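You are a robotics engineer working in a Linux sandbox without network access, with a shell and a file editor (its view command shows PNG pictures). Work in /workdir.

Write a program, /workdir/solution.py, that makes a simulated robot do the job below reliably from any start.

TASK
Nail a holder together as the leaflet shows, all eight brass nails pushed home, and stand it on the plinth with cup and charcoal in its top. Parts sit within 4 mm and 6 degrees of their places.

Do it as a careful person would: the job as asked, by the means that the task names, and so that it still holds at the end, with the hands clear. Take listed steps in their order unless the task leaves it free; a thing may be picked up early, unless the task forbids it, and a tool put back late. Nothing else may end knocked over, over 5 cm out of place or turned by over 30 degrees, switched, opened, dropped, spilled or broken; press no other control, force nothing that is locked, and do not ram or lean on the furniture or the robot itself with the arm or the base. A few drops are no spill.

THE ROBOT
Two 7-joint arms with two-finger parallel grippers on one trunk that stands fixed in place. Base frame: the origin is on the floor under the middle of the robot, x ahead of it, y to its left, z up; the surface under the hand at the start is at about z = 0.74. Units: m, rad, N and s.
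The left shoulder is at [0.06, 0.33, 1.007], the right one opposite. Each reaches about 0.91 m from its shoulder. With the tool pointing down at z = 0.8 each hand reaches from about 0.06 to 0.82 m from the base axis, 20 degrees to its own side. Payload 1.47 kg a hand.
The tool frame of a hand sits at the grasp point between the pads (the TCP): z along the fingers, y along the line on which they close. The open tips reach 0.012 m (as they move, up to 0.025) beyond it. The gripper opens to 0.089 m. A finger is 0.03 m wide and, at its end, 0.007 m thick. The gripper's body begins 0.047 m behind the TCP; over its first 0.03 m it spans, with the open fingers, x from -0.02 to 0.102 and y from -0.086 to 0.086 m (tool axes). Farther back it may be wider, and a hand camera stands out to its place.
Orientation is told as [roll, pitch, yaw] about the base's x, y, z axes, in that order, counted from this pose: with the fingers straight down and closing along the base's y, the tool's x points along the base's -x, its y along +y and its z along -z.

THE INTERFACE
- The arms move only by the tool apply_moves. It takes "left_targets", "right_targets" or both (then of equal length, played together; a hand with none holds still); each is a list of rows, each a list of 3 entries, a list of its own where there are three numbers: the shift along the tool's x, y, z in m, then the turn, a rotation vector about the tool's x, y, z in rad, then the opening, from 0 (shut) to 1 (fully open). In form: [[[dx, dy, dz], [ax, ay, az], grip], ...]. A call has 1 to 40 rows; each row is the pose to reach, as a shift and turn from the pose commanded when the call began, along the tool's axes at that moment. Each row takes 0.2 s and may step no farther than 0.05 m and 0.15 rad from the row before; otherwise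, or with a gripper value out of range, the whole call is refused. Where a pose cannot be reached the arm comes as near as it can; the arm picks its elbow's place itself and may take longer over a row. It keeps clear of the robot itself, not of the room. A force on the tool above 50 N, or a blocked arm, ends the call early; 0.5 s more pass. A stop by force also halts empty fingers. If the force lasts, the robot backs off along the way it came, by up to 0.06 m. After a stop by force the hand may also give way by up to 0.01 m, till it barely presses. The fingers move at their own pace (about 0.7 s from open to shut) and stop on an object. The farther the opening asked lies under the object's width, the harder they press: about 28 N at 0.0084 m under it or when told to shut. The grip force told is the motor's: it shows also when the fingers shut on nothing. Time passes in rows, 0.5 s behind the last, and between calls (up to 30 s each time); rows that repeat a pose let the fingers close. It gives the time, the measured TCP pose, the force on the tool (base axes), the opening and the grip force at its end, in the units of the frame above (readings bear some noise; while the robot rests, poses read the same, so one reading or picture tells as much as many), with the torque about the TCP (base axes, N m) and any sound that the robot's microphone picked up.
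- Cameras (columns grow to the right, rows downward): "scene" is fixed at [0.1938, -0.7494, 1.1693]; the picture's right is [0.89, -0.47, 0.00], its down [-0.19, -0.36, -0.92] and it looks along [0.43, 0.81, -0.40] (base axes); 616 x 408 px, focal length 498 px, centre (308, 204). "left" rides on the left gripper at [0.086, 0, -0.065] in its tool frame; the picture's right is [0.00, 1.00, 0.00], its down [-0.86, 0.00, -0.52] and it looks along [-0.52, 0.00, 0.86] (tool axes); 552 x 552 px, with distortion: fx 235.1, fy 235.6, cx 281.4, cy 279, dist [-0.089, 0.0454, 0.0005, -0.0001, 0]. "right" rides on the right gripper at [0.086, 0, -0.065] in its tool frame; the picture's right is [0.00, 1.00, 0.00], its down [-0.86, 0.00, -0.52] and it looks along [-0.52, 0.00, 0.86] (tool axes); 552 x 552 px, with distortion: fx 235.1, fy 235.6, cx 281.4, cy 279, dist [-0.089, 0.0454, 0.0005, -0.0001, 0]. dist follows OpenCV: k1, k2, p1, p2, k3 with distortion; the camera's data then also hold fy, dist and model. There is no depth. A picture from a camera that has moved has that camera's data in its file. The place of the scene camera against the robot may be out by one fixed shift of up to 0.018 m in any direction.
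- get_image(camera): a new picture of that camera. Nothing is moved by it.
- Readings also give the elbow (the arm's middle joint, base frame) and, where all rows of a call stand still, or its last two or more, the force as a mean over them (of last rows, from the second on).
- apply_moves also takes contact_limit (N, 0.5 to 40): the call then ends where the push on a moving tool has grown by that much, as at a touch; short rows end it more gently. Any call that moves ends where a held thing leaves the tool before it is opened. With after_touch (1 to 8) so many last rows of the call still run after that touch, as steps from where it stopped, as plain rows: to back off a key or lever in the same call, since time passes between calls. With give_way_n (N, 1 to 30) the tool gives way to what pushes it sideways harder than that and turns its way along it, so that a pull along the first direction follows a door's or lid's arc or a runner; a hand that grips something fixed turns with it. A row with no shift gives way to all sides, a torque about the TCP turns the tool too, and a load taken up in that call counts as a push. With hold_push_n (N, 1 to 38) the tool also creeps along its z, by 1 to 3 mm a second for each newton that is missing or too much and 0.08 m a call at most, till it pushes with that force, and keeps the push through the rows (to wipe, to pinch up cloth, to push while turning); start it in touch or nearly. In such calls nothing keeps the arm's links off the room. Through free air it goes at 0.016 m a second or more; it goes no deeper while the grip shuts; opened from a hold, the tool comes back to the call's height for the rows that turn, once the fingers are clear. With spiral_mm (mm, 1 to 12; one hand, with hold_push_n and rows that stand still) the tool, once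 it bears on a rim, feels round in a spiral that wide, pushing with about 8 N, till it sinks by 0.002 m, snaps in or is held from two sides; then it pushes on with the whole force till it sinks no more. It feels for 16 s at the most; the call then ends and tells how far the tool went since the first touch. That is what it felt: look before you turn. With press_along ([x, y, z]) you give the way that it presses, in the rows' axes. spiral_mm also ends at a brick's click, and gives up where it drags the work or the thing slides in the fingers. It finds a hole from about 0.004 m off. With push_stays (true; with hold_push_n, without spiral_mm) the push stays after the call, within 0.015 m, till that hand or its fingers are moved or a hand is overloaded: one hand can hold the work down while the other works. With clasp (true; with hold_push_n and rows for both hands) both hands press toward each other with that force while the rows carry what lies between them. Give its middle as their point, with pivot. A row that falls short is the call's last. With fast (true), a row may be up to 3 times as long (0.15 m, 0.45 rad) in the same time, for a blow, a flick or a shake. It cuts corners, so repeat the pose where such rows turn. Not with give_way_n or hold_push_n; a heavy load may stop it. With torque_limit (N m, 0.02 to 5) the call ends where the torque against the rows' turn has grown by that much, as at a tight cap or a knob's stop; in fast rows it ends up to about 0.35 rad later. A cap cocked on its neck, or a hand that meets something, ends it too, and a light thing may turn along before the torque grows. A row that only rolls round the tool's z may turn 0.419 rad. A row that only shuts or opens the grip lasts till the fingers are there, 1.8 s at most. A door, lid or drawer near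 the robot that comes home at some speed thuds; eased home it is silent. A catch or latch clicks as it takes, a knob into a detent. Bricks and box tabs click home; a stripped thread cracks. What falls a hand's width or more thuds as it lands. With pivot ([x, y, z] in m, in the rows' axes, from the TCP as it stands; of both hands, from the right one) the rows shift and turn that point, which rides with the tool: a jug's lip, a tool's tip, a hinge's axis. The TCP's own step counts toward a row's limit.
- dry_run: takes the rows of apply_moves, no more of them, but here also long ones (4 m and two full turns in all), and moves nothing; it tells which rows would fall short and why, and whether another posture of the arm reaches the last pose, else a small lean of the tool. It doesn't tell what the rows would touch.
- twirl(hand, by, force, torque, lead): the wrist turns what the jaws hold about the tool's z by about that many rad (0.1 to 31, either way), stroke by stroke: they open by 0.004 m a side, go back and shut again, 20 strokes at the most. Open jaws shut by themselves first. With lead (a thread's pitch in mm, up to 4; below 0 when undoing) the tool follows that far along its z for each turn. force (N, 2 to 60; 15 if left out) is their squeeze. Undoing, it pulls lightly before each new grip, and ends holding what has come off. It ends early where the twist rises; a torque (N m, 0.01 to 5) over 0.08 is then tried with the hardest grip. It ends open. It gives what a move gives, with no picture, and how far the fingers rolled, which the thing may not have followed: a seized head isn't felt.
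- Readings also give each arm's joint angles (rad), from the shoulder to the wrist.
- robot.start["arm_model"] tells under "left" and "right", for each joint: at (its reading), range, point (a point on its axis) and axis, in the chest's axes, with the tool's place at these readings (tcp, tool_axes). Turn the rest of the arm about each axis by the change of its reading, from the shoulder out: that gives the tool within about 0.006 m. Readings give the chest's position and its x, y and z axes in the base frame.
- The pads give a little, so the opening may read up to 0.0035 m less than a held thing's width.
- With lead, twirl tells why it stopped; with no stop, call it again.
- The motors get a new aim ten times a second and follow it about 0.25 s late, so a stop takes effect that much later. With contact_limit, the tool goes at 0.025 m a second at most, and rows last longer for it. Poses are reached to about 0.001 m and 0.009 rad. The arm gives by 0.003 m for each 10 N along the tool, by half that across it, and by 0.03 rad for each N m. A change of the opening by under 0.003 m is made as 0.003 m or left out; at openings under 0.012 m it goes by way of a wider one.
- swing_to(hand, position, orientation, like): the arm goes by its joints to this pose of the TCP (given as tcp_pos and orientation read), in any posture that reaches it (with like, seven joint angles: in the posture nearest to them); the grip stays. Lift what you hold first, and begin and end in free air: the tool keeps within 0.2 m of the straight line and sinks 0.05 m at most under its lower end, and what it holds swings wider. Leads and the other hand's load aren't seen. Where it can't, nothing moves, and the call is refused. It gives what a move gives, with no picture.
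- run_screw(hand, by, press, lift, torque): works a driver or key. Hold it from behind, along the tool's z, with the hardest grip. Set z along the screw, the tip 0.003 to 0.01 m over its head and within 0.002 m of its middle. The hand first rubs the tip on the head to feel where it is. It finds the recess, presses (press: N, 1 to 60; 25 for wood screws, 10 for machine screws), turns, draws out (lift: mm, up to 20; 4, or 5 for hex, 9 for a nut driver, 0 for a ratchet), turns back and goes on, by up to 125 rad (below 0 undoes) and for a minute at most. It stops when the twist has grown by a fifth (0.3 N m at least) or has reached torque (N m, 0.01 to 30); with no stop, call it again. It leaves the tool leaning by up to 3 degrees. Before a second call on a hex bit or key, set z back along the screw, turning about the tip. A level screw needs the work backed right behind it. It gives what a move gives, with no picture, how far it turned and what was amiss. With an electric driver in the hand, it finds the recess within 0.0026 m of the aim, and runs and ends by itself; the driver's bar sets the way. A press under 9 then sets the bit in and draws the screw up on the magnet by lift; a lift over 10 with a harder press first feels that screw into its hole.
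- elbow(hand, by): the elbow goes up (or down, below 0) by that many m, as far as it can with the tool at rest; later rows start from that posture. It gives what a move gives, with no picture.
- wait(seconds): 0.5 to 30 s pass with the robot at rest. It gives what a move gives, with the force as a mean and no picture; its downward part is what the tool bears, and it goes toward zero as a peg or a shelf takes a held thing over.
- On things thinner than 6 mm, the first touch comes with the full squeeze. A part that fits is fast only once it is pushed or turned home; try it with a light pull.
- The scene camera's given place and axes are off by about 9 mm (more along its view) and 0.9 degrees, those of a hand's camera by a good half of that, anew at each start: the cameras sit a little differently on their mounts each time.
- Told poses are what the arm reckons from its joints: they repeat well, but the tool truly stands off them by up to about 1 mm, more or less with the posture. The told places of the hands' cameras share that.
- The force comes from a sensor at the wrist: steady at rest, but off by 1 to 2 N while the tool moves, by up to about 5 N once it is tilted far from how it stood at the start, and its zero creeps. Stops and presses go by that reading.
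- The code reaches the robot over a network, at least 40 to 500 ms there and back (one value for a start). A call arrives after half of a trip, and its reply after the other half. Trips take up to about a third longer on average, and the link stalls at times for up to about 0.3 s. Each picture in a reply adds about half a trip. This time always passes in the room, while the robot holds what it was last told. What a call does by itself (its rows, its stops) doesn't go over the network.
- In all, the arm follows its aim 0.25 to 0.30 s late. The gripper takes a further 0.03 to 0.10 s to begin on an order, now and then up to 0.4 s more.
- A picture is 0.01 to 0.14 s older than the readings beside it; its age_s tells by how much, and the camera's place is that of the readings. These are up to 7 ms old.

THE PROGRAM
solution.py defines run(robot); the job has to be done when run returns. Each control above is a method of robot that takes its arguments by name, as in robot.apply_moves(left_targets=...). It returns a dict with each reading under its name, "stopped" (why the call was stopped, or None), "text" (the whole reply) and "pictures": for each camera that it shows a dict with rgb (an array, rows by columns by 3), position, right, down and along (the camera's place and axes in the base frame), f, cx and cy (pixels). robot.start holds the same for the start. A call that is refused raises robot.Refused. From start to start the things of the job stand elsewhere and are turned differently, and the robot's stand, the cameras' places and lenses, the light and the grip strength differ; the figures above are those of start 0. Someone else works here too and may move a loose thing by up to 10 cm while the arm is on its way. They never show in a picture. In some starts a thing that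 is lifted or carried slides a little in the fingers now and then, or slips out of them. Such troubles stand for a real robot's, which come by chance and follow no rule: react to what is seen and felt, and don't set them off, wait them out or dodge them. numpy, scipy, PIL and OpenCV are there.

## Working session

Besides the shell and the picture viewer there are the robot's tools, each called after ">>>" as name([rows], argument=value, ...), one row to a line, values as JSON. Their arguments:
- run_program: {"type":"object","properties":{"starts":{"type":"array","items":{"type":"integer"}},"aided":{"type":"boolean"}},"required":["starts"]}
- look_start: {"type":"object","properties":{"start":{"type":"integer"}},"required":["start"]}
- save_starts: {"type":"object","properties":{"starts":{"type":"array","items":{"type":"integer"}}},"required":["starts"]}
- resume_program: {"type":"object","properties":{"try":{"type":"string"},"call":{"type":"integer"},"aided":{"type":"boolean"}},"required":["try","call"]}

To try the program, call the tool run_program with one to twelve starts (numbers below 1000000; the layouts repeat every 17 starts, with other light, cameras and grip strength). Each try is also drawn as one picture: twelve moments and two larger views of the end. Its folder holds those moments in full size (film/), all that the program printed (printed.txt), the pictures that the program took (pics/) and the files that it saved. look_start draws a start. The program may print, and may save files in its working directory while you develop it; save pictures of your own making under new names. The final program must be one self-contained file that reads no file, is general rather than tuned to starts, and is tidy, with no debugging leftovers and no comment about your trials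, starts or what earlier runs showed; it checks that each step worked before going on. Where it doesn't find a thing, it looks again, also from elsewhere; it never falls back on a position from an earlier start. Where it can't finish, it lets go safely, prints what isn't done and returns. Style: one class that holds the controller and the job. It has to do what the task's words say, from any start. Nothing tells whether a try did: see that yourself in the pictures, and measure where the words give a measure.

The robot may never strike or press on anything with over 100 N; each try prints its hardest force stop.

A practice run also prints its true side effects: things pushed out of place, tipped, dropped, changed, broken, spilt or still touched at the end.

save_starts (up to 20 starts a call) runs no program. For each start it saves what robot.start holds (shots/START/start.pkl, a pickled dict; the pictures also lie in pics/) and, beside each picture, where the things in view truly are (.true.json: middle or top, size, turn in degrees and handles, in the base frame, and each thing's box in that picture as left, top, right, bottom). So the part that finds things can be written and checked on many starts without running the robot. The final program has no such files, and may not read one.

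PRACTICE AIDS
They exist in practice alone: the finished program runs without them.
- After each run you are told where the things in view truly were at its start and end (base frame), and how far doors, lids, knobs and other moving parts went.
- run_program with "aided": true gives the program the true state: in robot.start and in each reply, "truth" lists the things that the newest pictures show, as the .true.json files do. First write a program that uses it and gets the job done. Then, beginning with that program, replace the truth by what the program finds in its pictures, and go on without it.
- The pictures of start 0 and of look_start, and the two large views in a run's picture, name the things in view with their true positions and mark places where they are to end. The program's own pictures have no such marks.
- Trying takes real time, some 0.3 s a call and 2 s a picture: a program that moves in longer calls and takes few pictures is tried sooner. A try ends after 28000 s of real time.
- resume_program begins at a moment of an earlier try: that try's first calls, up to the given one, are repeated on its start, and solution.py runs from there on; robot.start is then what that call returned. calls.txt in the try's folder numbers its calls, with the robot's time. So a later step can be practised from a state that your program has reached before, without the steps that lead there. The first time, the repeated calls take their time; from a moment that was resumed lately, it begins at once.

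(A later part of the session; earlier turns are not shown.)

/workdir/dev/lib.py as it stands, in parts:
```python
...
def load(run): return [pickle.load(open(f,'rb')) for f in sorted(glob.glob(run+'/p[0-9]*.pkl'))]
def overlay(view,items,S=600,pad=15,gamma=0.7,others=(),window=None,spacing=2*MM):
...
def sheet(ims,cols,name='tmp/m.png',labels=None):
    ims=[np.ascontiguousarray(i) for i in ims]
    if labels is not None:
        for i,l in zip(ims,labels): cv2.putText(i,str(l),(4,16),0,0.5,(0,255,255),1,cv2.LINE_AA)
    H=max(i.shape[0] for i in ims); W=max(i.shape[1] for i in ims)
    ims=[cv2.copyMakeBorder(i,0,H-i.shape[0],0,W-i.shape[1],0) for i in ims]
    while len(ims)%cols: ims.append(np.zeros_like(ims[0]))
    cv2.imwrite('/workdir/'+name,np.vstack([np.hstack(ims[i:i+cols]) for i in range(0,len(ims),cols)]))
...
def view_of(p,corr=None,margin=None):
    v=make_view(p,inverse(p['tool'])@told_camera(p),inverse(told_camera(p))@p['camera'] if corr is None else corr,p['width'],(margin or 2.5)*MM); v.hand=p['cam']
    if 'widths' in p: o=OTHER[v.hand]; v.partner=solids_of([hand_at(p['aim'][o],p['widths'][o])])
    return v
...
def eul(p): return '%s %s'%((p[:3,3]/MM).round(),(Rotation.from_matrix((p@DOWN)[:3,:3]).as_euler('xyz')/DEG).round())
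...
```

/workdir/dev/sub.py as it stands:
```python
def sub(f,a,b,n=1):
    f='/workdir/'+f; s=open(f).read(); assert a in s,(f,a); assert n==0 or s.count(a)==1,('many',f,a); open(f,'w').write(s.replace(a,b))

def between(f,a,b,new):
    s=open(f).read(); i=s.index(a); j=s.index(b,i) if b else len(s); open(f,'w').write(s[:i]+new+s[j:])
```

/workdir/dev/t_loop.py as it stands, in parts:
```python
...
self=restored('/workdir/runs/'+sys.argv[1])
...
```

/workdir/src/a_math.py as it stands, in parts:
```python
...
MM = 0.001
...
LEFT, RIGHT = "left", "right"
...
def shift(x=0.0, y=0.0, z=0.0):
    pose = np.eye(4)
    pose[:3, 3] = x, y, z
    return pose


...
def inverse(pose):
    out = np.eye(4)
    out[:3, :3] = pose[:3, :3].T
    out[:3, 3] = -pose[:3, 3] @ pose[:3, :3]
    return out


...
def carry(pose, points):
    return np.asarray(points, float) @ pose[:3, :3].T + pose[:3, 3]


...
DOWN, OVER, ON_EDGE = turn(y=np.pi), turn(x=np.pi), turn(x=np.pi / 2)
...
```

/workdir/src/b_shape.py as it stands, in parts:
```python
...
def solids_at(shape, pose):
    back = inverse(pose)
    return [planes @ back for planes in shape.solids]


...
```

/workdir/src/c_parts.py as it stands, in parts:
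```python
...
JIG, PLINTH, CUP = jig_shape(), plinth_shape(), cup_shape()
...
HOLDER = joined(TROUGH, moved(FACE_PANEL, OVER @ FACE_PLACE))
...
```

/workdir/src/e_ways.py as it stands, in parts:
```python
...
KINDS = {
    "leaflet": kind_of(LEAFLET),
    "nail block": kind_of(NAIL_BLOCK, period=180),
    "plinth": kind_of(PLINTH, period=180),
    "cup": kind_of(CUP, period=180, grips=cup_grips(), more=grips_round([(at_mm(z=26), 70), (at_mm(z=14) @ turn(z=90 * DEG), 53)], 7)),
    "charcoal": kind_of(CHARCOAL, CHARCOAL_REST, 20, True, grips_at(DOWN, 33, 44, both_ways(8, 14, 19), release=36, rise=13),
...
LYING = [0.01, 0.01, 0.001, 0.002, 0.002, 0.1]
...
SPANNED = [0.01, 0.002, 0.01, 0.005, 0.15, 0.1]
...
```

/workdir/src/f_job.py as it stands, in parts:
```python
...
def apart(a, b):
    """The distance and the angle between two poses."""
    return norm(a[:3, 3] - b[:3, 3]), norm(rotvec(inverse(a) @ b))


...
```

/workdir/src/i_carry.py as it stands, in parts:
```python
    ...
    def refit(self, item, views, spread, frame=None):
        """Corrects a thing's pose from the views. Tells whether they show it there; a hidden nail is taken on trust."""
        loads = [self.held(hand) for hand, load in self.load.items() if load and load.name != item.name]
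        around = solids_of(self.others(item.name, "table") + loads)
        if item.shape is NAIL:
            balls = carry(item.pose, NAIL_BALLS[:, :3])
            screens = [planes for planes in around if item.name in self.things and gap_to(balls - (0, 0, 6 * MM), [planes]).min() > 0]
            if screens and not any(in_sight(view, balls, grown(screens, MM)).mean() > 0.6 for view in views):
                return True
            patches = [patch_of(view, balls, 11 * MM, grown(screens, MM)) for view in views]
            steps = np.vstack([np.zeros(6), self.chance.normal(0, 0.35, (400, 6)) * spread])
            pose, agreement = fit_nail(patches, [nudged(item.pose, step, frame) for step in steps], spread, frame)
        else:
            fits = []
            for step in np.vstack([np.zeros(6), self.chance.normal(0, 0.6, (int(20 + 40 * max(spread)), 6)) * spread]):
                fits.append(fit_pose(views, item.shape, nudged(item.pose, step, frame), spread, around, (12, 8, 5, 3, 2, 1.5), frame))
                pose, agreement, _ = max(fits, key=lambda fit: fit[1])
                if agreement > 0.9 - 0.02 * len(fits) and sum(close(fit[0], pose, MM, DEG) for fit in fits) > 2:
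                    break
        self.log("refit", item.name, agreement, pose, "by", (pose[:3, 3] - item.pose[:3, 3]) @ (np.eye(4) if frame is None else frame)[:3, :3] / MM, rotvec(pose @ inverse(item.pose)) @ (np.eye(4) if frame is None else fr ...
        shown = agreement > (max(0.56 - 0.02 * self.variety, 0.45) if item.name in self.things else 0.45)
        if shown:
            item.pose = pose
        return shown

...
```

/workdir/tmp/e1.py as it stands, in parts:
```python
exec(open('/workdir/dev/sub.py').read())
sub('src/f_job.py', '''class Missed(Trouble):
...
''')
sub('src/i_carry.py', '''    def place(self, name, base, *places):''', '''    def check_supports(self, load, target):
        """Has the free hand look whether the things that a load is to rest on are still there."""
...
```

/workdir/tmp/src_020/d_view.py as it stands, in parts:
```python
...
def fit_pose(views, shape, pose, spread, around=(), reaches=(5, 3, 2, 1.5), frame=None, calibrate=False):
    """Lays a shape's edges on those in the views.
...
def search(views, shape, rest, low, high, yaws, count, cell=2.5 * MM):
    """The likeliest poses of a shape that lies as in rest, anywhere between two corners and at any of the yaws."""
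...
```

```bash
cd /workdir && grep -H "passed its limit" runs/02[1-9]*/log.txt | sed 's/stops so far.*stopped/ stopped/; s/(the readings.*//' | cut -c6-230; dev/L 029_start50 290 306 200 | grep move; dev/G 029_start50 790 832 200
```

```text
026_start30/log.txt:#125 254s   . move l <[532.9 260.9 863.5] [-1 -3.9 15.1]> e [3.1 0.7 26.1] F [-2.5 0.5 4.4] w 0 22  stopped in row 3 (left hand): the force on the tool passed its limit at 52 N 
026_start30/log.txt:#148 287s   . move l <[532.4 260.7 863.2] [-0.8 -3.9 15.1]> e [1.5 1.1 24.2] F [-2.9 0.2 4.6] w 0 21.8  stopped in row 3 (left hand): the force on the tool passed its limit at 52 N 
027_start25/log.txt:#197 376s   . swing l <[507.7 208.5 850.3] [-9.3 3 164.7]> e [95.9 140.9 39.3] F [0 1.8 -0.2] w 8.8 22.1 q [0.1 0.1 0.2 2.3 -0.3 0.7 0.3]  stopped (left hand): the force on the tool passed its limit at 155
027_start25/log.txt:#214 421s   . swing l <[493.1 204.8 834.2] [9 -0.3 109.6]> e [77.1 138.9 23.4] F [1.4 49.4 5.1] w 8.8 22.1 q [0.2 0.2 0 2.2 0.1 0.9 -1]  stopped (left hand): the force on the tool passed its limit at 95 N 
028_start35/log.txt:#130 262s   . move l <[531.3 211.1 863.1] [0 3.6 179.8]> e [2.3 -0.6 14] F [-2.4 -0.1 3.9] w 0 14.5  stopped in row 2 (left hand): the force on the tool passed its limit at 50 N 
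028_start38/log.txt:#658 1420s   . move l <[288 -263.3 807] [7.2 45.3 174.5]> e [-15.5 41.2 21.9] F [0 3.1 -0.7] w 88.7 0.1 left hand out of reach, approached as far as the arm can: row 8 (row 8: the arm would meet the other 
028_start40/log.txt:#492 944s   . move l <[381.1 -40.5 858.2] [0.6 3.6 179.8]> e [-0.8 -2.7 7.9] F [0.9 0.3 0.3] w 0 22.6  stopped in row 3 (left hand): the force on the tool passed its limit at 50 N 
029_start50/log.txt:#305 592s   . move l <[681.1 103.3 869.3] [0.1 3.9 -180]> e [0.1 -0.5 0.6] F [-1.2 0.5 1.8] w 0 22.5  stopped in row 5 (left hand): the force on the tool passed its limit at 50 N 
029_start54/log.txt:#464 857s   . swing r <[493.1 -188.7 781.4] [-2.1 40.9 -95.5]> e [30.2 -81.1 -44.9] F [-1 0.6 0.3] w 2 24 q [-0.9 0.5 0.9 2.4 0.6 0.5 -2.1]  stopped (right hand): the force on the tool passed its limit at 
#290 569s move l <[682.2 104.6 867.9] [1.3 3.8 -179.9]> e [0.8 -0.3 8.4] F [-3.6 1.2 11.2] w 9 28.2
#291 570s move l <[682.5 104.8 865.7] [1.3 3.9 -179.9]> e [1.5 -0.4 9.2] F [-1.5 0.2 11.1] w 9 28
#292 572s move l <[682 104.8 865.8] [1.1 3.6 -179.9]> e [0.3 -0.1 0.1] F [0.7 -0.6 0.7] w 9 27.7
#293 573s move l <[681.9 104.8 866.1] [1.1 3.6 -179.9]> e [0.2 -0.1 0.4] F [-0.3 -0.3 1.3] w 15.6 0.1
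#294 574s move l <[680.3 104.8 889.8] [1.2 3.6 -179.9]> e [0.1 -0.2 0.7] F [-0.2 0 0.2] w 15.6 0
#295 574s move l <[679.9 104 888.3] [0 3.7 -179.9]> e [0.2 0.1 0.4] F [-0.2 0 0.5] w 15.6 0.1
#296 576s move l <[679.8 103.7 888.4] [0.1 3.7 -180]> e [0.1 -0.2 0.5] F [-0.2 0 0.5] w 0 23.2
#297 581s move l <[681.3 103.9 871.1] [0 3.7 -180]> e [0.1 0.1 6.1] F [0.3 0.1 0.7] w 0 22 stopped in row 27 (left hand): CONTACT
#298 583s move l <[681 104.1 871] [0.1 3.9 180]> e [0.5 0.3 3] F [-1.1 0.6 4.4] w 0 21.2
#299 584s move l <[681.1 103.4 870.6] [0.1 4.1 180]> e [0.6 -0.1 5.6] F [-1.7 0.5 7.3] w 0 21.8 heard: snap
#300 585s move l <[681.2 103.5 868.9] [0.2 4.1 180]> e [0.7 -0.4 6.9] F [-2.5 0.7 9.2] w 0 21.9
#301 586s move l <[681.3 103.4 868.8] [0.2 4.1 180]> e [0.9 -0.8 9.8] F [-5.1 1.5 13.2] w 0 22.6
#302 587s move l <[681.2 103.5 868.8] [0.2 4.4 -180]> e [0.9 -1.2 12.8] F [-5.1 1.5 16.4] w 0 21.8
#303 589s move l <[681.2 103.6 868.7] [0.3 4.4 -180]> e [1 -1.4 15.7] F [-8.5 1.8 20.6] w 0 22.4
#304 590s move l <[681.2 103.6 868.7] [0.3 4.4 -180]> e [1 -1.6 18.7] F [-10.8 2.7 24.6] w 0 21.9
#305 592s move l <[681.1 103.3 869.3] [0.1 3.9 -180]> e [0.1 -0.5 0.6] F [-1.2 0.5 1.8] w 0 22.5 stops so far: 1, the hardest at 50 N stopped in row 5 (left hand): the force on the tool passed its lim
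#306 592s move l <[678.8 103.5 895.5] [0.2 4 -180]> e [-0.5 -0.4 0.6] F [-0.3 0 0] w 0 22.6 stops so far: 1, the hardest at 50 N
#792 1406s refit plinth 0.74 <[570.9 -371.6 739.9] [0 0 79.4]> by[-0.10 0.17 -0.54] [-0.00 0.02 -0.03] 8
#792 1406s === STEP stand the holder on the plinth
#792 1406s fetch holder right 0.0 g1 right 0.3 g1
#796 1415s refit holder 0.75 <[634 -5.4 801.7] [-0.2 0.2 -0.1]> by[-0.44 -0.15 0.41] [-0.00 0.00 -0.10] 8
#805 1434s refit holder 0.69 <[570.4 -372.2 875.1] [13.4 -89.7 65.8]> by[-0.81 -0.38 -0.33] [-0.02 -0.30 0.06] 19
#805 1434s refit plinth 0 <[570.9 -371.6 739.9] [0 0 79.4]> by[0 0 0] [0 0 0] 25
#805 1434s TROUBLE the plinth isn't where it was 
#819 1457s found plinth 0.79 <[572.2 -371.3 740.2] [0 0.1 79.6]> [0.8 0.8 0.37 0.29 0.18 0.2 0.2 0 0.76 0.76 0.76 0.76 0.76 0.76 0.76 0.76 0.76 0.76 0.26 0.76 0.21 0.76 0.26 0.15 0.07 0.2 0.76 0.25 0.
#820 1457s refit holder 0.69 <[275.5 -720.3 1077.3] [-0.3 0.1 -0.2]> by[0.15 0.40 0.14] [-0.42 0.23 0.19] 53
#820 1457s fetch holder right 0.0 g276 right 0.7 g276
#824 1485s refit holder 0.70 <[572 -371.1 876.5] [-19.4 -89.6 99.3]> by[-0.12 -0.11 -0.36] [0.09 -0.29 -0.16] 10
#824 1485s refit plinth 0 <[572.2 -371.3 740.2] [0 0.1 79.6]> by[0 0 0] [0 0 0] 25
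#830 1494s refit plinth 0.66 <[571.9 -371.6 739] [0 0.1 79.4]> by[-0.25 -0.34 -1.14] [-0.06 0.01 -0.21] 12
#830 1494s sits holder 0.70 <[-0.4 -0.5 -0.9] [0.2 0.2 0]>
#830 1494s === STEP hang the cup in the holder
#830 1494s fetch cup right 0.2 g15 right 0.4 g15
```

```bash
cd /workdir && sed -n 52,135p src/d_view.py; cat > tmp/t.py <<'EOF'
exec(open('/workdir/dev/lib.py').read())
p=pickle.load(open('/workdir/runs/029_start45/p090.pkl','rb')); v=view_of(p)
H=p['aim'][RIGHT]@p['load'][RIGHT][1]
ims=[]
for g in (p['things']['plinth'],shift(-.003,.0065)@p['things']['plinth']):
  for reaches in ((12, 8, 5, 3, 2, 1.5),(4,3,2,1.5)):
    pose,a,_=fit_pose([v],PLINTH,g,LYING,solids_at(HOLDER,H),reaches); print(eul(pose@inverse(DOWN)),a,_)
  ims.append(overlay(v,[(PLINTH,pose)],600,others=solids_at(HOLDER,H)))
sheet(ims,2)
EOF
python3 tmp/t.py
```

```text
def find_edges(view, points, along, reach):
    """For points on model edges: the nearby picture edge, the measure across it, and its strength from 0 to 1.

    The unit of length is a pixel or, close by, 0.6 mm.
    """
    pixels = project(view, points)
    scale = np.maximum(0.6 * MM * view.focal[0] / norm(points - view.camera[:3, 3]), 1)[:, None]
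    tangent = unit(project(view, points + along * MM) - pixels) * scale
    across = tangent[:, ::-1] * [1, -1]
    steps = np.arange(-reach - 1, reach + 1.1, 0.5)
    line = pixels[:, None] + steps[:, None] * across[:, None]
    profile = sum(sample(view.tone, line + k * tangent[:, None]) for k in (-1.5, -0.5, 0.5, 1.5)) / 4
    slope = norm(profile[:, 2:] - profile[:, :-2])
    before, here, after, steps = slope[:, :-2], slope[:, 1:-1], slope[:, 2:], steps[2:-2]
    merit = np.sqrt(here) * (here >= before) * (here > after) * np.exp(-(steps / reach) ** 2)
    rows, best = np.arange(len(pixels)), merit.argmax(1)
    before, here, after = before[rows, best], here[rows, best], after[rows, best]
    offset = steps[best] + np.clip(0.25 * (after - before) / np.maximum(2 * here - before - after, 1e-6), -0.25, 0.25)
    strength = np.clip((here - 0.015) / 0.06, 0, 1) * (merit[rows, best] > 0)
    return pixels + offset[:, None] * across, across / scale ** 2, strength


def solve(misfit, weights, spread, tolerance, start):
    """Robust least squares for small changes that are expected within their spread."""
    change = start.copy()
    base = misfit(change)
    slopes = np.stack([(misfit(change + step) - base) / 1e-5 for step in 1e-5 * np.eye(len(change))], 1)
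    prior = np.diag(1 / np.square(spread))
    for _ in range(6):
        trust = weights / (1 + ((base + slopes @ (change - start)) / tolerance) ** 2) ** 2
        change = start - np.linalg.solve(slopes.T @ (slopes * trust[:, None]) + prior, slopes.T @ (base * trust) + prior @ start)
    return change


def nudge(change):
    return shift(*change[:3]) @ turn(*change[3:6])


def nudged(pose, change, frame=None):
    """A pose shifted along a frame's axes and turned about them; without one, the base axes at the pose's own origin."""
    frame = shift(*pose[:3, 3]) if frame is None else frame
    return frame @ nudge(change) @ inverse(frame) @ pose


def told_camera(picture):
    told = np.eye(4)
    told[:3, :3] = Rotation.from_matrix(np.transpose([picture["right"], picture["down"], picture["along"]])).as_matrix()
    return placed(told, picture["position"])


def make_view(picture, mount, correction, width, margin):
    rgb = np.asarray(picture["rgb"], np.float32)
    told = told_camera(picture)
    view = SimpleNamespace(rgb=rgb, tone=cv2.GaussianBlur(np.sqrt(rgb + 8) / 5, (0, 0), 0.6), width=width, partner=[],
                           told=told, camera=told @ correction, tool=told @ inverse(mount),
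                           dist=np.array(picture.get("dist", np.zeros(5)), float),
                           focal=np.array([picture["f"], picture.get("fy", picture["f"])]),
                           centre=np.array([picture["cx"], picture["cy"]]) - 0.5)
    view.widest = 1.3 * np.sum((view.centre / view.focal) ** 2)
    view.free = free_of_hand(view, margin)
    return view


def fit_pose(views, shape, pose, spread, around=(), reaches=(5, 3, 2, 1.5), frame=None, calibrate=False):
    """Lays a shape's edges on those in the views.

    The spread says how far the pose may move and turn in the frame. Gives the pose, the share
    of the edges that agree, and (when calibrating) what is to be added to the cameras' poses.
    """
    samples = edge_samples(shape, 2 * MM)
    spread = np.maximum(np.r_[spread, [5 * MM] * 3 + [0.01] * 3] if calibrate else spread, 1e-7) * 0.3
    change, agreement = np.zeros(len(spread)), 0.0

    def camera(view, c):
        return view.camera @ nudge(c[6:]) if calibrate else view.camera

    def misfit(c):
        points = carry(nudged(pose, c, frame), samples.points)
        return np.concatenate([dot(project(v, points[i], camera(v, c)) - at, across) for v, i, at, across, _ in found])

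    for reach in reaches:
        now, found = nudged(pose, change, frame), []
[ 622. -119.  739.] [  0.   0. 112.] 0.8275765105335974 [[1. 0. 0. 0.]
 [0. 1. 0. 0.]
 [0. 0. 1. 0.]
 [0. 0. 0. 1.]]
[ 622. -119.  739.] [  0.   0. 112.] 0.8250035951366188 [[1. 0. 0. 0.]
 [0. 1. 0. 0.]
 [0. 0. 1. 0.]
 [0. 0. 0. 1.]]
[ 620. -113.  739.] [  0.   0. 112.] 0.7987027582482367 [[1. 0. 0. 0.]
 [0. 1. 0. 0.]
 [0. 0. 1. 0.]
 [0. 0. 0. 1.]]
[ 620. -113.  739.] [  0.   0. 112.] 0.8090618641556567 [[1. 0. 0. 0.]
 [0. 1. 0. 0.]
 [0. 0. 1. 0.]
 [0. 0. 0. 1.]]
```

View /workdir/tmp/m.png

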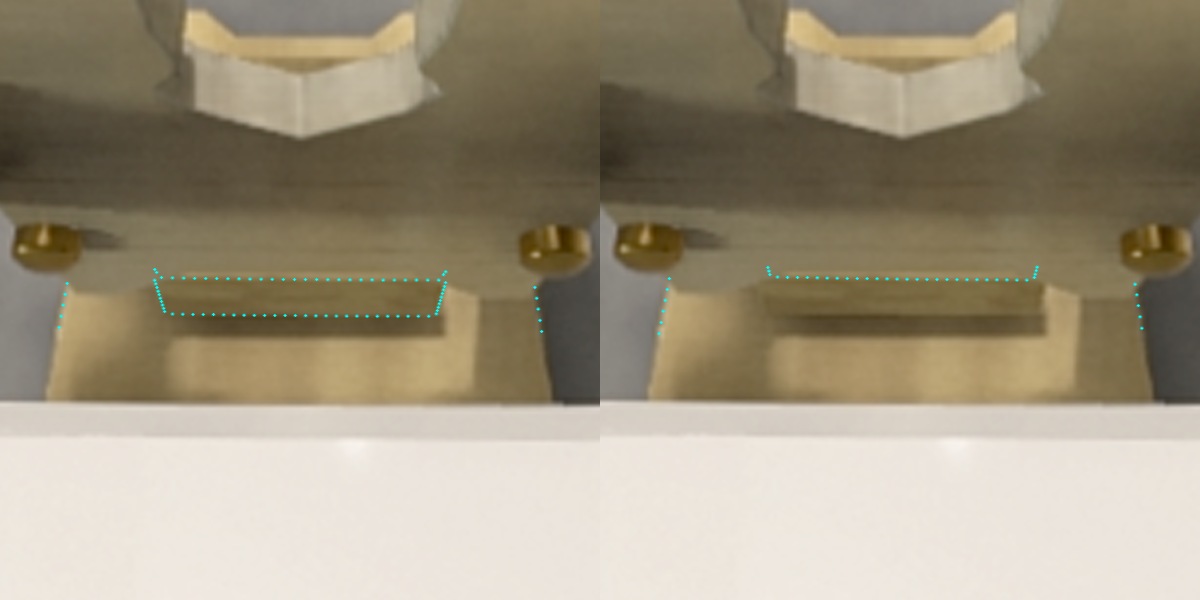

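```bash
cd /workdir && cat > tmp/e.py <<'EOF'
exec(open('/workdir/dev/sub.py').read())
sub('src/i_carry.py','pose, agreement, _ = max(fits, key=lambda fit: fit[1])','pose, agreement, _ = max(fits, key=lambda fit: fit[1] - min(8 * apart(fit[0], item.pose)[0], 0.05) * (item.name in self.things))')
EOF
python3 tmp/e.py; dev/G 029_start43 620 680 200 | grep -v "  press "; dev/G 029_start44 660 720 200; dev/G 029_start45 700 760 200
```

```text
#620 1098s refit plinth 0.79 <[552.9 -187.6 739] [0.2 -0.1 102.8]> by[-0.28 0.34 -0.51] [0.03 0.07 -0.03] 6
#620 1098s sits holder 0.72 <[0.2 -0.4 0.3] [0.2 0.2 0.3]>
#620 1098s === STEP hang the cup in the holder
#620 1098s fetch cup right 0.0 g15 right 0.4 g15
#623 1108s refit cup 0.75 <[641.8 -361.1 739.8] [-0.1 0.2 168.9]> by[0.36 1.19 -0.40] [0.05 -0.17 0.11] 8
#631 1122s refit cup 0.71 <[552.8 -187.8 927.6] [0.5 -0.2 -77.1]> by[0.12 -0.12 -0.22] [0.04 0.46 -0.01] 14
#631 1122s refit holder 0.76 <[553 -188.6 836.3] [-53.7 -89.9 157]> by[-0.59 -0.77 0.60] [0.05 0.02 0.23] 7
#637 1133s refit holder 0.74 <[553 -188.5 835.9] [-75.4 -89.8 178.6]> by[0.00 0.10 -0.45] [0.04 -0.06 -0.12] 8
#637 1133s sits cup 0.79 <[0.3 0.9 0.6] [-0.3 -0.4 0.3]>
#637 1133s === STEP lay the charcoal in the cup
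#637 1133s fetch charcoal right 0.1 g0 right 1.4 g0
#640 1142s refit charcoal 0.17 <[470.6 -382.2 747.8] [-0 -0 24.1]> by[15.36 11.62 -0.22] [-0.02 -0.03 -0.10] 25
#640 1142s TROUBLE the charcoal isn't where it was 
#650 1156s found charcoal 0.83 <[512.5 -392.3 748.1] [-0 0 15.9]> [0.05 0.84 0.22 0.3 0.27 0.17 0.31 0.01 0.05 0.03 0.79 0.78 0.79 0.79 0.79 0.79 0.79 0.79 0.42 0.15 0.79 0.79 0.33 0.15 0.31 0.14 0.79
#650 1156s fetch charcoal right 0.0 g1 right 1.4 g1
#652 1188s refit charcoal 0.76 <[511.8 -392.8 747.1] [0.1 -0 15.5]> by[-0.72 -0.52 -0.91] [0.09 0.01 -0.36] 7
#660 1202s refit charcoal 0.76 <[553.8 -187.9 928.7] [0.2 1 103.6]> by[0.52 -0.18 -0.36] [0.00 -0.44 -0.23] 27
#660 1202s refit cup 0.71 <[554.3 -190.1 862.9] [-0.1 -0.4 -76.9]> by[0.49 -1.51 -0.18] [0.01 0.05 -0.35] 10
#667 1215s refit cup 0.74 <[554.5 -190.3 862.1] [-0.2 -0.4 -76.4]> by[0.22 -0.17 -0.86] [0.04 0.02 0.47] 8
#667 1215s sits charcoal 0.90 <[-0.5 -0.2 0.3] [0 0 -0]>
#665 1287s refit cup 0.75 <[574.1 -226.8 927] [1 -0.2 83.6]> by[-2.06 -0.15 -0.09] [0.08 -1.21 0.15] 9
#665 1287s refit holder 0.62 <[575.4 -228.6 836.5] [-170.7 -89.9 -105.8]> by[-0.27 -0.70 1.21] [0.01 -0.06 -0.41] 14
#671 1299s refit holder 0.71 <[575.5 -228.5 836.1] [174.1 -89.9 -90.3]> by[0.11 0.13 -0.36] [0.04 0.02 0.25] 10
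#671 1299s sits cup 0.75 <[0.1 0.4 -0.2] [0.7 -0 -0.1]>
#671 1299s === STEP lay the charcoal in the cup
#671 1299s fetch charcoal right 0.0 g0 right 1.5 g0
#675 1309s refit charcoal 0.18 <[412.1 -59.2 748.3] [0.1 0 126.5]> by[-0.14 5.53 0.51] [-0.03 0.04 2.59] 25
#675 1309s TROUBLE the charcoal isn't where it was 
#692 1343s found charcoal 0.73 <[405.2 -148.6 748.1] [-0 -0 15.8]> [0.08 0.73 0.24 0.18 0.33 0.36 0 0.01 0.08 0.05 0.69 0.7 0.7 0.47 0.69 0.7 0.48 0.44 0.7 0.41 0.68 0.42 0.28 0.35 0.3 0.31 0.7 0.37 0
#692 1343s fetch charcoal right 0.2 g1 right 1.5 g1
#694 1374s refit charcoal 0.68 <[406.2 -149.3 747.7] [0.1 0 134.9]> by[0.95 -0.72 -0.32] [-0.07 0.03 -0.93] 11
#702 1389s refit charcoal 0.74 <[575.3 -230.4 925.7] [0.6 1.8 83.8]> by[-1.89 -0.46 2.65] [-0.01 -2.12 -0.18] 27
#702 1389s refit cup 0.71 <[577.1 -230 862] [0.9 -0.2 83.2]> by[1.91 -1.54 -0.56] [0.03 0.12 -0.39] 10
#709 1402s refit cup 0.64 <[577.7 -229.8 861.6] [0.9 -0.1 83.3]> by[0.60 0.12 -0.47] [-0.02 -0.01 0.10] 13
#709 1402s sits charcoal 0.64 <[0.9 -0.4 -0.3] [-0 0.1 0]>
#700 1428s refit cup 0.74 <[620.6 -120.5 927.2] [0.8 0.4 111.4]> by[-1.38 -0.43 -0.29] [-0.00 -0.74 -0.11] 8
#700 1428s refit holder 0.74 <[622.6 -120.6 836.2] [-14.3 -89.8 125.5]> by[0.80 -0.94 0.12] [0.06 -0.08 -0.15] 8
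#706 1440s refit holder 0.67 <[622.4 -120.6 835.8] [-18.2 -89.8 129.2]> by[-0.21 -0.00 -0.43] [0.00 -0.01 -0.16] 12
#706 1440s sits cup 0.80 <[-0.5 0.2 0.2] [0.6 0.5 0.4]>
#706 1440s === STEP lay the charcoal in the cup
#706 1440s fetch charcoal right 0.5 g2 right 1.9 g2
#710 1452s refit charcoal 0.87 <[551.3 -219.5 746.8] [0 -0.1 87.4]> by[-0.20 1.03 -1.27] [0.13 0.00 -4.71] 25
#720 1472s refit charcoal 0.89 <[621.5 -118.6 927] [0.7 0.3 111.3]> by[-2.30 0.11 1.45] [-0.00 -0.20 0.04] 27
#720 1472s refit cup 0.66 <[623.1 -120.3 862.2] [0.6 0.7 110.8]> by[0.74 0.69 -0.53] [-0.00 0.06 -0.55] 14
#727 1486s refit cup 0.71 <[622.8 -119.7 861.8] [0.6 0.7 111.1]> by[-0.26 0.60 -0.40] [0.03 -0.04 0.31] 10
#727 1486s sits charcoal 0.39 <[-1.5 -0 -1.1] [0 -0 0]>
#727 1486s refit charcoal 0.86 <[623.1 -120.8 870.8] [1.2 0.4 105.8]> by[-0.27 0.02 -2.43] [0.11 0.66 -5.32] 25
```

```bash
cd /workdir && cat > dev/ends.py <<'EOF'
import glob,pickle,sys,numpy as np
np.set_printoptions(suppress=True,linewidth=200)
for run in sorted(glob.glob('/workdir/runs/%s*'%sys.argv[1])):
    fs=sorted(glob.glob(run+'/p[0-9]*.pkl'))
    p=pickle.load(open(fs[-1],'rb')); T=p['truth'] or []
    g=lambda k:[np.array(t['centre'])*1000 for t in T if k in t['name']]
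    if not (g('tin cup') and g('charcoal')): print(run[-11:],'-'); continue
    cup,ch=g('tin cup')[0],g('charcoal')[0]; pan=np.mean(g('drilled'),0)
    R=p['things']['cup'][:3,:3]
    print(run[-11:],fs[-1][-7:-4],'cup-holder',((cup-pan)@R).round(1),len(g('drilled')),'coal-cup',((ch-cup)@R).round(1),'est cup err',((p['things']['cup'][:3,3]*1000-cup)@R).round(1),'est holder err',((p['things']['holder'][:3,3]*1000-pan)@R).round(1) if 'holder' in p['things'] else '', 'tool x',(p['tool'][:3,0]@R).round(1),[t['tilt'] for t in T if 'charcoal' in t['name']])
EOF
python3 dev/ends.py 029; python3 dev/ends.py 028
```

```text
029_start43 093 cup-holder [ 0.3  0.9 48.3] 4 coal-cup [ 0.9 -0.2 -8. ] est cup err [  1.7  -1.1 -21.1] est holder err [ 0.  -1.   0.1] tool x [-1.  0.  0.] [0]
029_start44 091 cup-holder [ 0.3 -1.  48.5] 4 coal-cup [ 1.1 -1.  -8. ] est cup err [ -2.1   0.4 -22. ] est holder err [-0.6  0.7  0.6] tool x [ 1. -0.  0.] [0]
029_start45 100 cup-holder [-0.7 -1.  48.5] 4 coal-cup [-3.6  1.3 -8.1] est cup err [  0.3   0.7 -21.8] est holder err [-0.   0.2  0.3] tool x [-1.  -0.  -0.1] [0]
029_start46 320 cup-holder [ 0.2 -0.6 48.5] 4 coal-cup [ 1.2  0.6 -8. ] est cup err [  0.    0.3 -21.2] est holder err [-0.   0.4 -0.8] tool x [ 1.  -0.1  0.3] [0]
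029_start47 155 cup-holder [ 0.  -1.9 48.5] 4 coal-cup [ 1.2 -1.  -8. ] est cup err [ -0.7  -0.1 -21.1] est holder err [0.1 0.2 0.3] tool x [ 1.  -0.   0.2] [0]
029_start50 110 cup-holder [ 0.7  1.7 48.5] 4 coal-cup [ 4.  -0.2 -8. ] est cup err [ -0.    0.9 -20.3] est holder err [ 0.7 -0.6  0.6] tool x [0.7 0.7 0.2] [0]
029_start53 152 cup-holder [-399.  -310.2  -40.4] 4 coal-cup [-31.4  81.6 -12. ] est cup err [  0.8   1.1 -21.3] est holder err  tool x [0.8 0.1 0.6] [0]
029_start54 115 cup-holder [-0.3 -1.4 48.5] 4 coal-cup [-1.8 -0.7 -8. ] est cup err [  1.    1.1 -20. ] est holder err [0.2 1.6 0.5] tool x [-1. -0. -0.] [0]
029_start56 120 cup-holder [-0.8  0.  48.5] 4 coal-cup [-1.3  0.6 -8. ] est cup err [  0.4   0.  -19.8] est holder err [-0.2 -0.   0.2] tool x [-1.  0. -0.] [0]
029_start59 100 cup-holder [ 0.   0.8 48.5] 4 coal-cup [-3.1  0.4 -8. ] est cup err [ -0.2  -0.2 -20.3] est holder err [ 0.2 -0.2  0.1] tool x [-0.9  0.4  0.2] [0]
029_start63 327 cup-holder [-1.8  1.6 48.5] 4 coal-cup [-0.3  2.2 -8. ] est cup err [  1.2  -0.2 -20.3] est holder err [0.3 1.  0.3] tool x [-1.   0.   0.3] [0]
029_start70 229 cup-holder [-225.5 -226.9  -41. ] 4 coal-cup [-31.7  81.5 -12. ] est cup err [  0.4  -0.8 -19.9] est holder err  tool x [ 0.5 -0.9  0.1] [0]
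028_start31 112 cup-holder [-0.2 -0.2 48.3] 4 coal-cup [ 0.  1. -8.] est cup err [ -1.4  -0.2 -21.7] est holder err [0.1 0.7 0.2] tool x [ 1.  -0.   0.3] [0]
028_start32 130 cup-holder [-0.2 -0.7 48.5] 4 coal-cup [ 1.9  1.2 -8. ] est cup err [ -0.   -0.6 -19.9] est holder err [-0.1  0.2  1.7] tool x [ 1. -0. -0.] [0]
028_start33 113 cup-holder [-0.5 -0.9 48.5] 4 coal-cup [ 1.   0.1 -8. ] est cup err [ -0.6   1.  -21.7] est holder err [0.8 0.7 0.7] tool x [ 1. -0.  0.] [0]
028_start34 079 cup-holder [ 0.1 -0.1 48.5] 4 coal-cup [ 2.7  0.3 -8. ] est cup err [  0.7  -0.3 -20.3] est holder err [ 0.  -0.   0.2] tool x [ 1.  0. -0.] [0]
028_start35 100 cup-holder [ 0.8 -1.4 48.5] 4 coal-cup [-2.  -0.1 -8. ] est cup err [  0.7  -0.5 -20.7] est holder err [0.6 0.7 0.3] tool x [-1.   0.1 -0. ] [0]
028_start36 086 cup-holder [-225.2 -227.6  -41.8] 4 coal-cup [-31.9  81.4 -12. ] est cup err [  0.6  -1.7 -20.6] est holder err  tool x [-0.5  0.9 -0.1] [0]
028_start37 083 cup-holder [-0.6 -3.4 48.2] 4 coal-cup [-3.5  0.8 -8. ] est cup err [ -0.    0.8 -20.5] est holder err [-0.7 -0.1 -0.3] tool x [-1. -0. -0.] [0]
028_start38 125 cup-holder [-180.4 -152.7  -41.2] 4 coal-cup [-191.4  270.1  -12. ] est cup err [  0.2  -0.5 -20. ] est holder err  tool x [0.4 0.9 0. ] [0]
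028_start39 160 cup-holder [-305.   -72.6  -41. ] 4 coal-cup [ -0.4 -77.9 -12. ] est cup err [ -0.3  -0.4 -20.7] est holder err  tool x [-1.   0.1  0.3] [0]
028_start40 101 cup-holder [-0.3 -2.1 48.3] 4 coal-cup [ 1.1  0.2 -8. ] est cup err [ -0.5   0.3 -20.8] est holder err [0.7 0.1 0.1] tool x [ 1.  0. -0.] [0]
028_start41 101 cup-holder [-1.  -1.4 48.5] 4 coal-cup [ 2.8  0.5 -8. ] est cup err [ -1.6  -0.  -22.9] est holder err [-0.4 -0.1  0.1] tool x [1.  0.  0.1] [0]
028_start42 120 cup-holder [-181.7  570.9  -40.5] 4 coal-cup [-139.9 -125.9  -12. ] est cup err [  0.2  -0.2 -20.4] est holder err  tool x [-0.8 -0.2  0.5] [0]
```

```bash
cd /workdir && cat > dev/t_coal.py <<'EOF'
exec(open('/workdir/dev/lib.py').read())
import re
name=sys.argv[1]; key={'cup':'tin cup','charcoal':'charcoal'}[name]; mid={'cup':(0,0,.02),'charcoal':(0,0,0)}[name]
for run in sorted(glob.glob('/workdir/runs/02[3-9]*')):
    L=open(run+'/log.txt').read().splitlines()
    for i,l in enumerate(L[:-1]):
        m=re.search(r'pic (\d+) . place',l)
        if m and 'refit '+name in L[i+1]:
            f=run+'/p%03d.pkl'%int(m[1])
            if not os.path.exists(f): continue
            p=pickle.load(open(f,'rb')); h=p['cam']
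            if not p['load'][h] or p['load'][h][0]!=name or not p['truth']: continue
            v=view_of(p); tool=p['tool']; t=[t for t in p['truth'] if key in t['name']][0]
            tr=carry(inverse(tool),t['centre']); pr=carry(p['load'][h][1],mid)
            out=[]
            for spread in (SPANNED,[0.0003,0.002,0.01,0.005,0.15,0.1],[0.0003,0.0003,0.001,0.005,0.15,0.1]):
                pose,a,_=fit_pose([v],KINDS[name].shape,tool@p['load'][h][1],spread,[],(12, 8, 5, 3, 2, 1.5),tool@shift(z=.02))
                out.append('%s %.2f'%(((carry(inverse(tool)@pose,mid)-tr)/MM).round(1),a))
            print(run[-11:],'true-prior',((tr-pr)/MM).round(1),'tilt',t['tilt'],'| err',*out)
EOF
dev/T dev/t_coal.py charcoal -- cup
```

```text
024_start30 true-prior [ 1.4 -0.2 -0.5] tilt 1 | err [-3.   0.2  1.8] 0.93 [-1.5  0.1  0.5] 0.78 [-1.5  0.2  0.5] 0.78
024_start30 true-prior [ 0.6  0.4 -0.5] tilt 1 | err [-1.6 -0.3  1.2] 0.95 [-0.6 -0.3  0.2] 0.89 [-0.6 -0.4  0.3] 0.88
024_start30 true-prior [ 0.6  0.4 -0.3] tilt 1 | err [-2.4 -0.4  1.5] 0.88 [-0.4 -0.1 -0.2] 0.68 [-0.4 -0.4 -0.1] 0.63
025_start30 true-prior [ 1.5 -0.2 -0.1] tilt 1 | err [-2.5  0.1  1.3] 0.91 [-1.6  0.1  0.5] 0.85 [-1.6  0.1  0.4] 0.84
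026_start30 true-prior [0.8 0.2 1.7] tilt 1 | err [-2.5 -0.2  1.1] 0.94 [-0.9 -0.2 -0.2] 0.78 [-1.1 -0.2 -1.2] 0.64
028_start31 true-prior [ 1.1  0.2 -1.3] tilt 0 | err [-1.4 -0.1  1.3] 0.94 [-1.3 -0.1  1.2] 0.94 [-1.3 -0.2  1.2] 0.93
028_start32 true-prior [ 1.2  0.3 -1.7] tilt 0 | err [-3.  -0.2  3.1] 0.75 [-1.  -0.1  1.1] 0.62 [-1.2 -0.3  1.6] 0.55
028_start33 true-prior [ 1.  -0.2  0.3] tilt 1 | err [-1.8 -0.   1.5] 0.92 [-1.1 -0.   0.8] 0.88 [-1.   0.2  0.3] 0.70
028_start34 true-prior [ 0.3  0.2 -0.9] tilt 1 | err [-1.6 -0.1  1.7] 0.86 [-0.2 -0.   0.3] 0.77 [-0.3 -0.2  0.5] 0.73
028_start35 true-prior [ 1.7  0.  -1.3] tilt 1 | err [-2.8 -0.1  2. ] 0.84 [-1.6  0.   0.8] 0.78 [-1.7 -0.   1. ] 0.75
028_start37 true-prior [ 1.1 -0.1 -1.6] tilt 0 | err [-2.8  0.3  2.3] 0.76 [-1.   0.3  0.7] 0.65 [-1.1  0.1  1.2] 0.51
028_start40 true-prior [ 0.2  0.  -0.6] tilt 1 | err [-1.3  0.2  2. ] 0.78 [-0.1 -0.1  0.8] 0.70 [-0.1 -0.   0.7] 0.71
028_start41 true-prior [ 1.2  0.3 -1.6] tilt 0 | err [ 1.8 -0.3 -0.9] 0.62 [-1.3 -0.2  1.3] 0.72 [-1.3 -0.3  1.4] 0.71
029_start43 true-prior [ 1.4  0.4 -1. ] tilt 1 | err [-1.  -0.5  0.5] 0.77 [-1.5 -0.5  0.9] 0.77 [-1.5 -0.4  0.9] 0.76
029_start44 true-prior [ 1.5  0.2 -0.8] tilt 1 | err [-1.8 -0.4  1.8] 0.74 [-1.5 -0.4  1.5] 0.72 [-1.5 -0.3  1.3] 0.67
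029_start45 true-prior [ 1.  -0.3 -1. ] tilt 1 | err [-3.4  0.2  2.4] 0.90 [-0.8  0.5 -0.1] 0.70 [-1.   0.3  0.4] 0.57
029_start46 true-prior [ 0.8 -0.4 -2. ] tilt 1 | err [-2.2  0.4  2.8] 0.92 [-0.9  0.4  1.4] 0.79 [-0.9  0.4  1.7] 0.75
029_start47 true-prior [ 0.8  0.1 -0.9] tilt 1 | err [-2.6  0.   2.5] 0.92 [-0.8 -0.1  0.9] 0.74 [-0.8 -0.1  0.9] 0.74
029_start50 true-prior [ 0.1 -0.7 -1.1] tilt 1 | err [-2.9  0.9  3. ] 0.80 [0.  1.  0.2] 0.66 [-0.   0.7  0.6] 0.58
029_start54 true-prior [ 1.8 -1.4 -1.2] tilt 1 | err [-3.1  1.4  1.8] 0.75 [-1.7  1.4  0.6] 0.69 [-1.8  1.4  0.9] 0.65
029_start56 true-prior [ 0.8 -0.3 -1.3] tilt 1 | err [-1.9  0.4  1.4] 0.85 [-0.7  0.5  0.1] 0.81 [-0.7  0.3  0.7] 0.65
029_start59 true-prior [ 1.2 -0.4 -2.5] tilt 0 | err [-1.8  0.5  2.3] 0.71 [-1.2  0.4  1.8] 0.71 [-1.2  0.4  2.1] 0.68
029_start63 true-prior [ 1.4  0.2 -0.9] tilt 0 | err [-2.3 -0.1  1.8] 0.93 [-1.5 -0.2  0.8] 0.85 [-1.5 -0.2  0.8] 0.85
024_start30 true-prior [ 0.7  0.2 -1. ] tilt 0 | err [-2.1 -0.2 -0.1] 0.73 [-0.7 -0.2 -0.3] 0.73 [-0.7 -0.2 -0.2] 0.72
026_start30 true-prior [ 1.  -0.1 -0.1] tilt 0 | err [-0.6  0.2 -0.4] 0.76 [-0.9  0.2 -0.3] 0.74 [-0.9  0.1 -0.2] 0.74
026_start30 true-prior [ 1.2 -0.5 -0.1] tilt 1 | err [-1.3  0.2  0.4] 0.76 [-1.2  0.2  0.3] 0.76 [-1.1  0.3  0.3] 0.75
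028_start31 true-prior [ 1.6 -0.3  1.2] tilt 0 | err [-2.6  0.3  0.8] 0.71 [-1.7  0.3  0.4] 0.68 [-1.6  0.4  0.1] 0.67
028_start32 true-prior [ 1.9  0.6 -1.4] tilt 0 | err [-0.8 -0.4  0.1] 0.72 [-1.8 -0.4  0.4] 0.71 [-1.9 -0.5  0.6] 0.68
028_start33 true-prior [ 1.2  0.1 -0.9] tilt 0 | err [-1.5 -0.4  0.6] 0.78 [-1.3 -0.4  0.5] 0.77 [-1.3 -0.3  0.5] 0.76
028_start34 true-prior [ 0.2 -0.  -0.8] tilt 0 | err [-0.7  0.4  0.6] 0.78 [-0.2  0.4  0.4] 0.76 [-0.2  0.3  0.4] 0.74
028_start35 true-prior [ 2.   0.4 -1.7] tilt 0 | err [-2.7 -0.3  0.8] 0.77 [-2.1 -0.3  0.5] 0.72 [-2.1 -0.3  0.7] 0.71
028_start37 true-prior [-0.4 -0.7 -0.9] tilt 0 | err [-1.   1.1  0.5] 0.72 [0.4 1.2 0.1] 0.70 [0.4 1.  0.3] 0.68
028_start40 true-prior [ 1.8  0.7 -2. ] tilt 0 | err [-2.3 -0.6  1.3] 0.71 [-1.9 -0.6  1.2] 0.69 [-1.9 -0.6  1.3] 0.69
028_start41 true-prior [-0.   0.1  6. ] tilt 0 | err [-2.4 -0.1  1.1] 0.70 [-0.1 -0.1  0.5] 0.70 [ 0.2  0.  -3.5] 0.14
029_start43 true-prior [ 1.2 -0.4 -0.4] tilt 0 | err [-2.8  0.5  0.6] 0.66 [-1.3  0.5  0.3] 0.72 [-1.3  0.5  0.3] 0.72
029_start44 true-prior [ 0.9 -0.4 -1.1] tilt 0 | err [-1.   0.3  1. ] 0.72 [-0.9  0.3  1. ] 0.72 [-0.9  0.3  1. ] 0.72
029_start45 true-prior [ 0.   0.  -0.7] tilt 0 | err [-1.3 -0.2  0.6] 0.75 [-0.1 -0.2  0.4] 0.71 [-0.1 -0.1  0.4] 0.71
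029_start46 true-prior [ 0.2 -0.2  0.2] tilt 1 | err [-1.2  0.2  0.9] 0.85 [-0.1 -0.   0. ] 0.78 [-0.1  0.2  0. ] 0.77
029_start47 true-prior [ 1.1  0.1 -1.1] tilt 0 | err [-3.   0.1  1.2] 0.72 [-1.2  0.3  0.2] 0.66 [-1.2  0.1  0.5] 0.62
029_start50 true-prior [ 0.1 -0.3 -0.4] tilt 0 | err [-2.   0.2 -0.1] 0.72 [-0.2  0.4 -1. ] 0.60 [-0.1  0.2 -0.1] 0.72
029_start54 true-prior [ 2.1 -0.1 -0.2] tilt 0 | err [-2.9  0.2 -0.4] 0.73 [-2.2  0.3 -0.8] 0.69 [-2.2  0.2 -0.5] 0.69
029_start56 true-prior [ 0.3  0.1 -0.3] tilt 0 | err [-0.9  0.1  0. ] 0.77 [-0.4  0.1 -0.2] 0.75 [-0.4  0.  -0.2] 0.74
029_start59 true-prior [ 0.9 -0.8  0.3] tilt 1 | err [-0.9  0.9  0. ] 0.76 [-1.   0.9  0. ] 0.76 [-1.   0.9 -0. ] 0.76
029_start63 true-prior [ 1.4 -0.3 -1.5] tilt 0 | err [-3.4  0.7  2.3] 0.67 [-1.4  0.5  0.9] 0.80 [-1.5  0.4  1. ] 0.79
```

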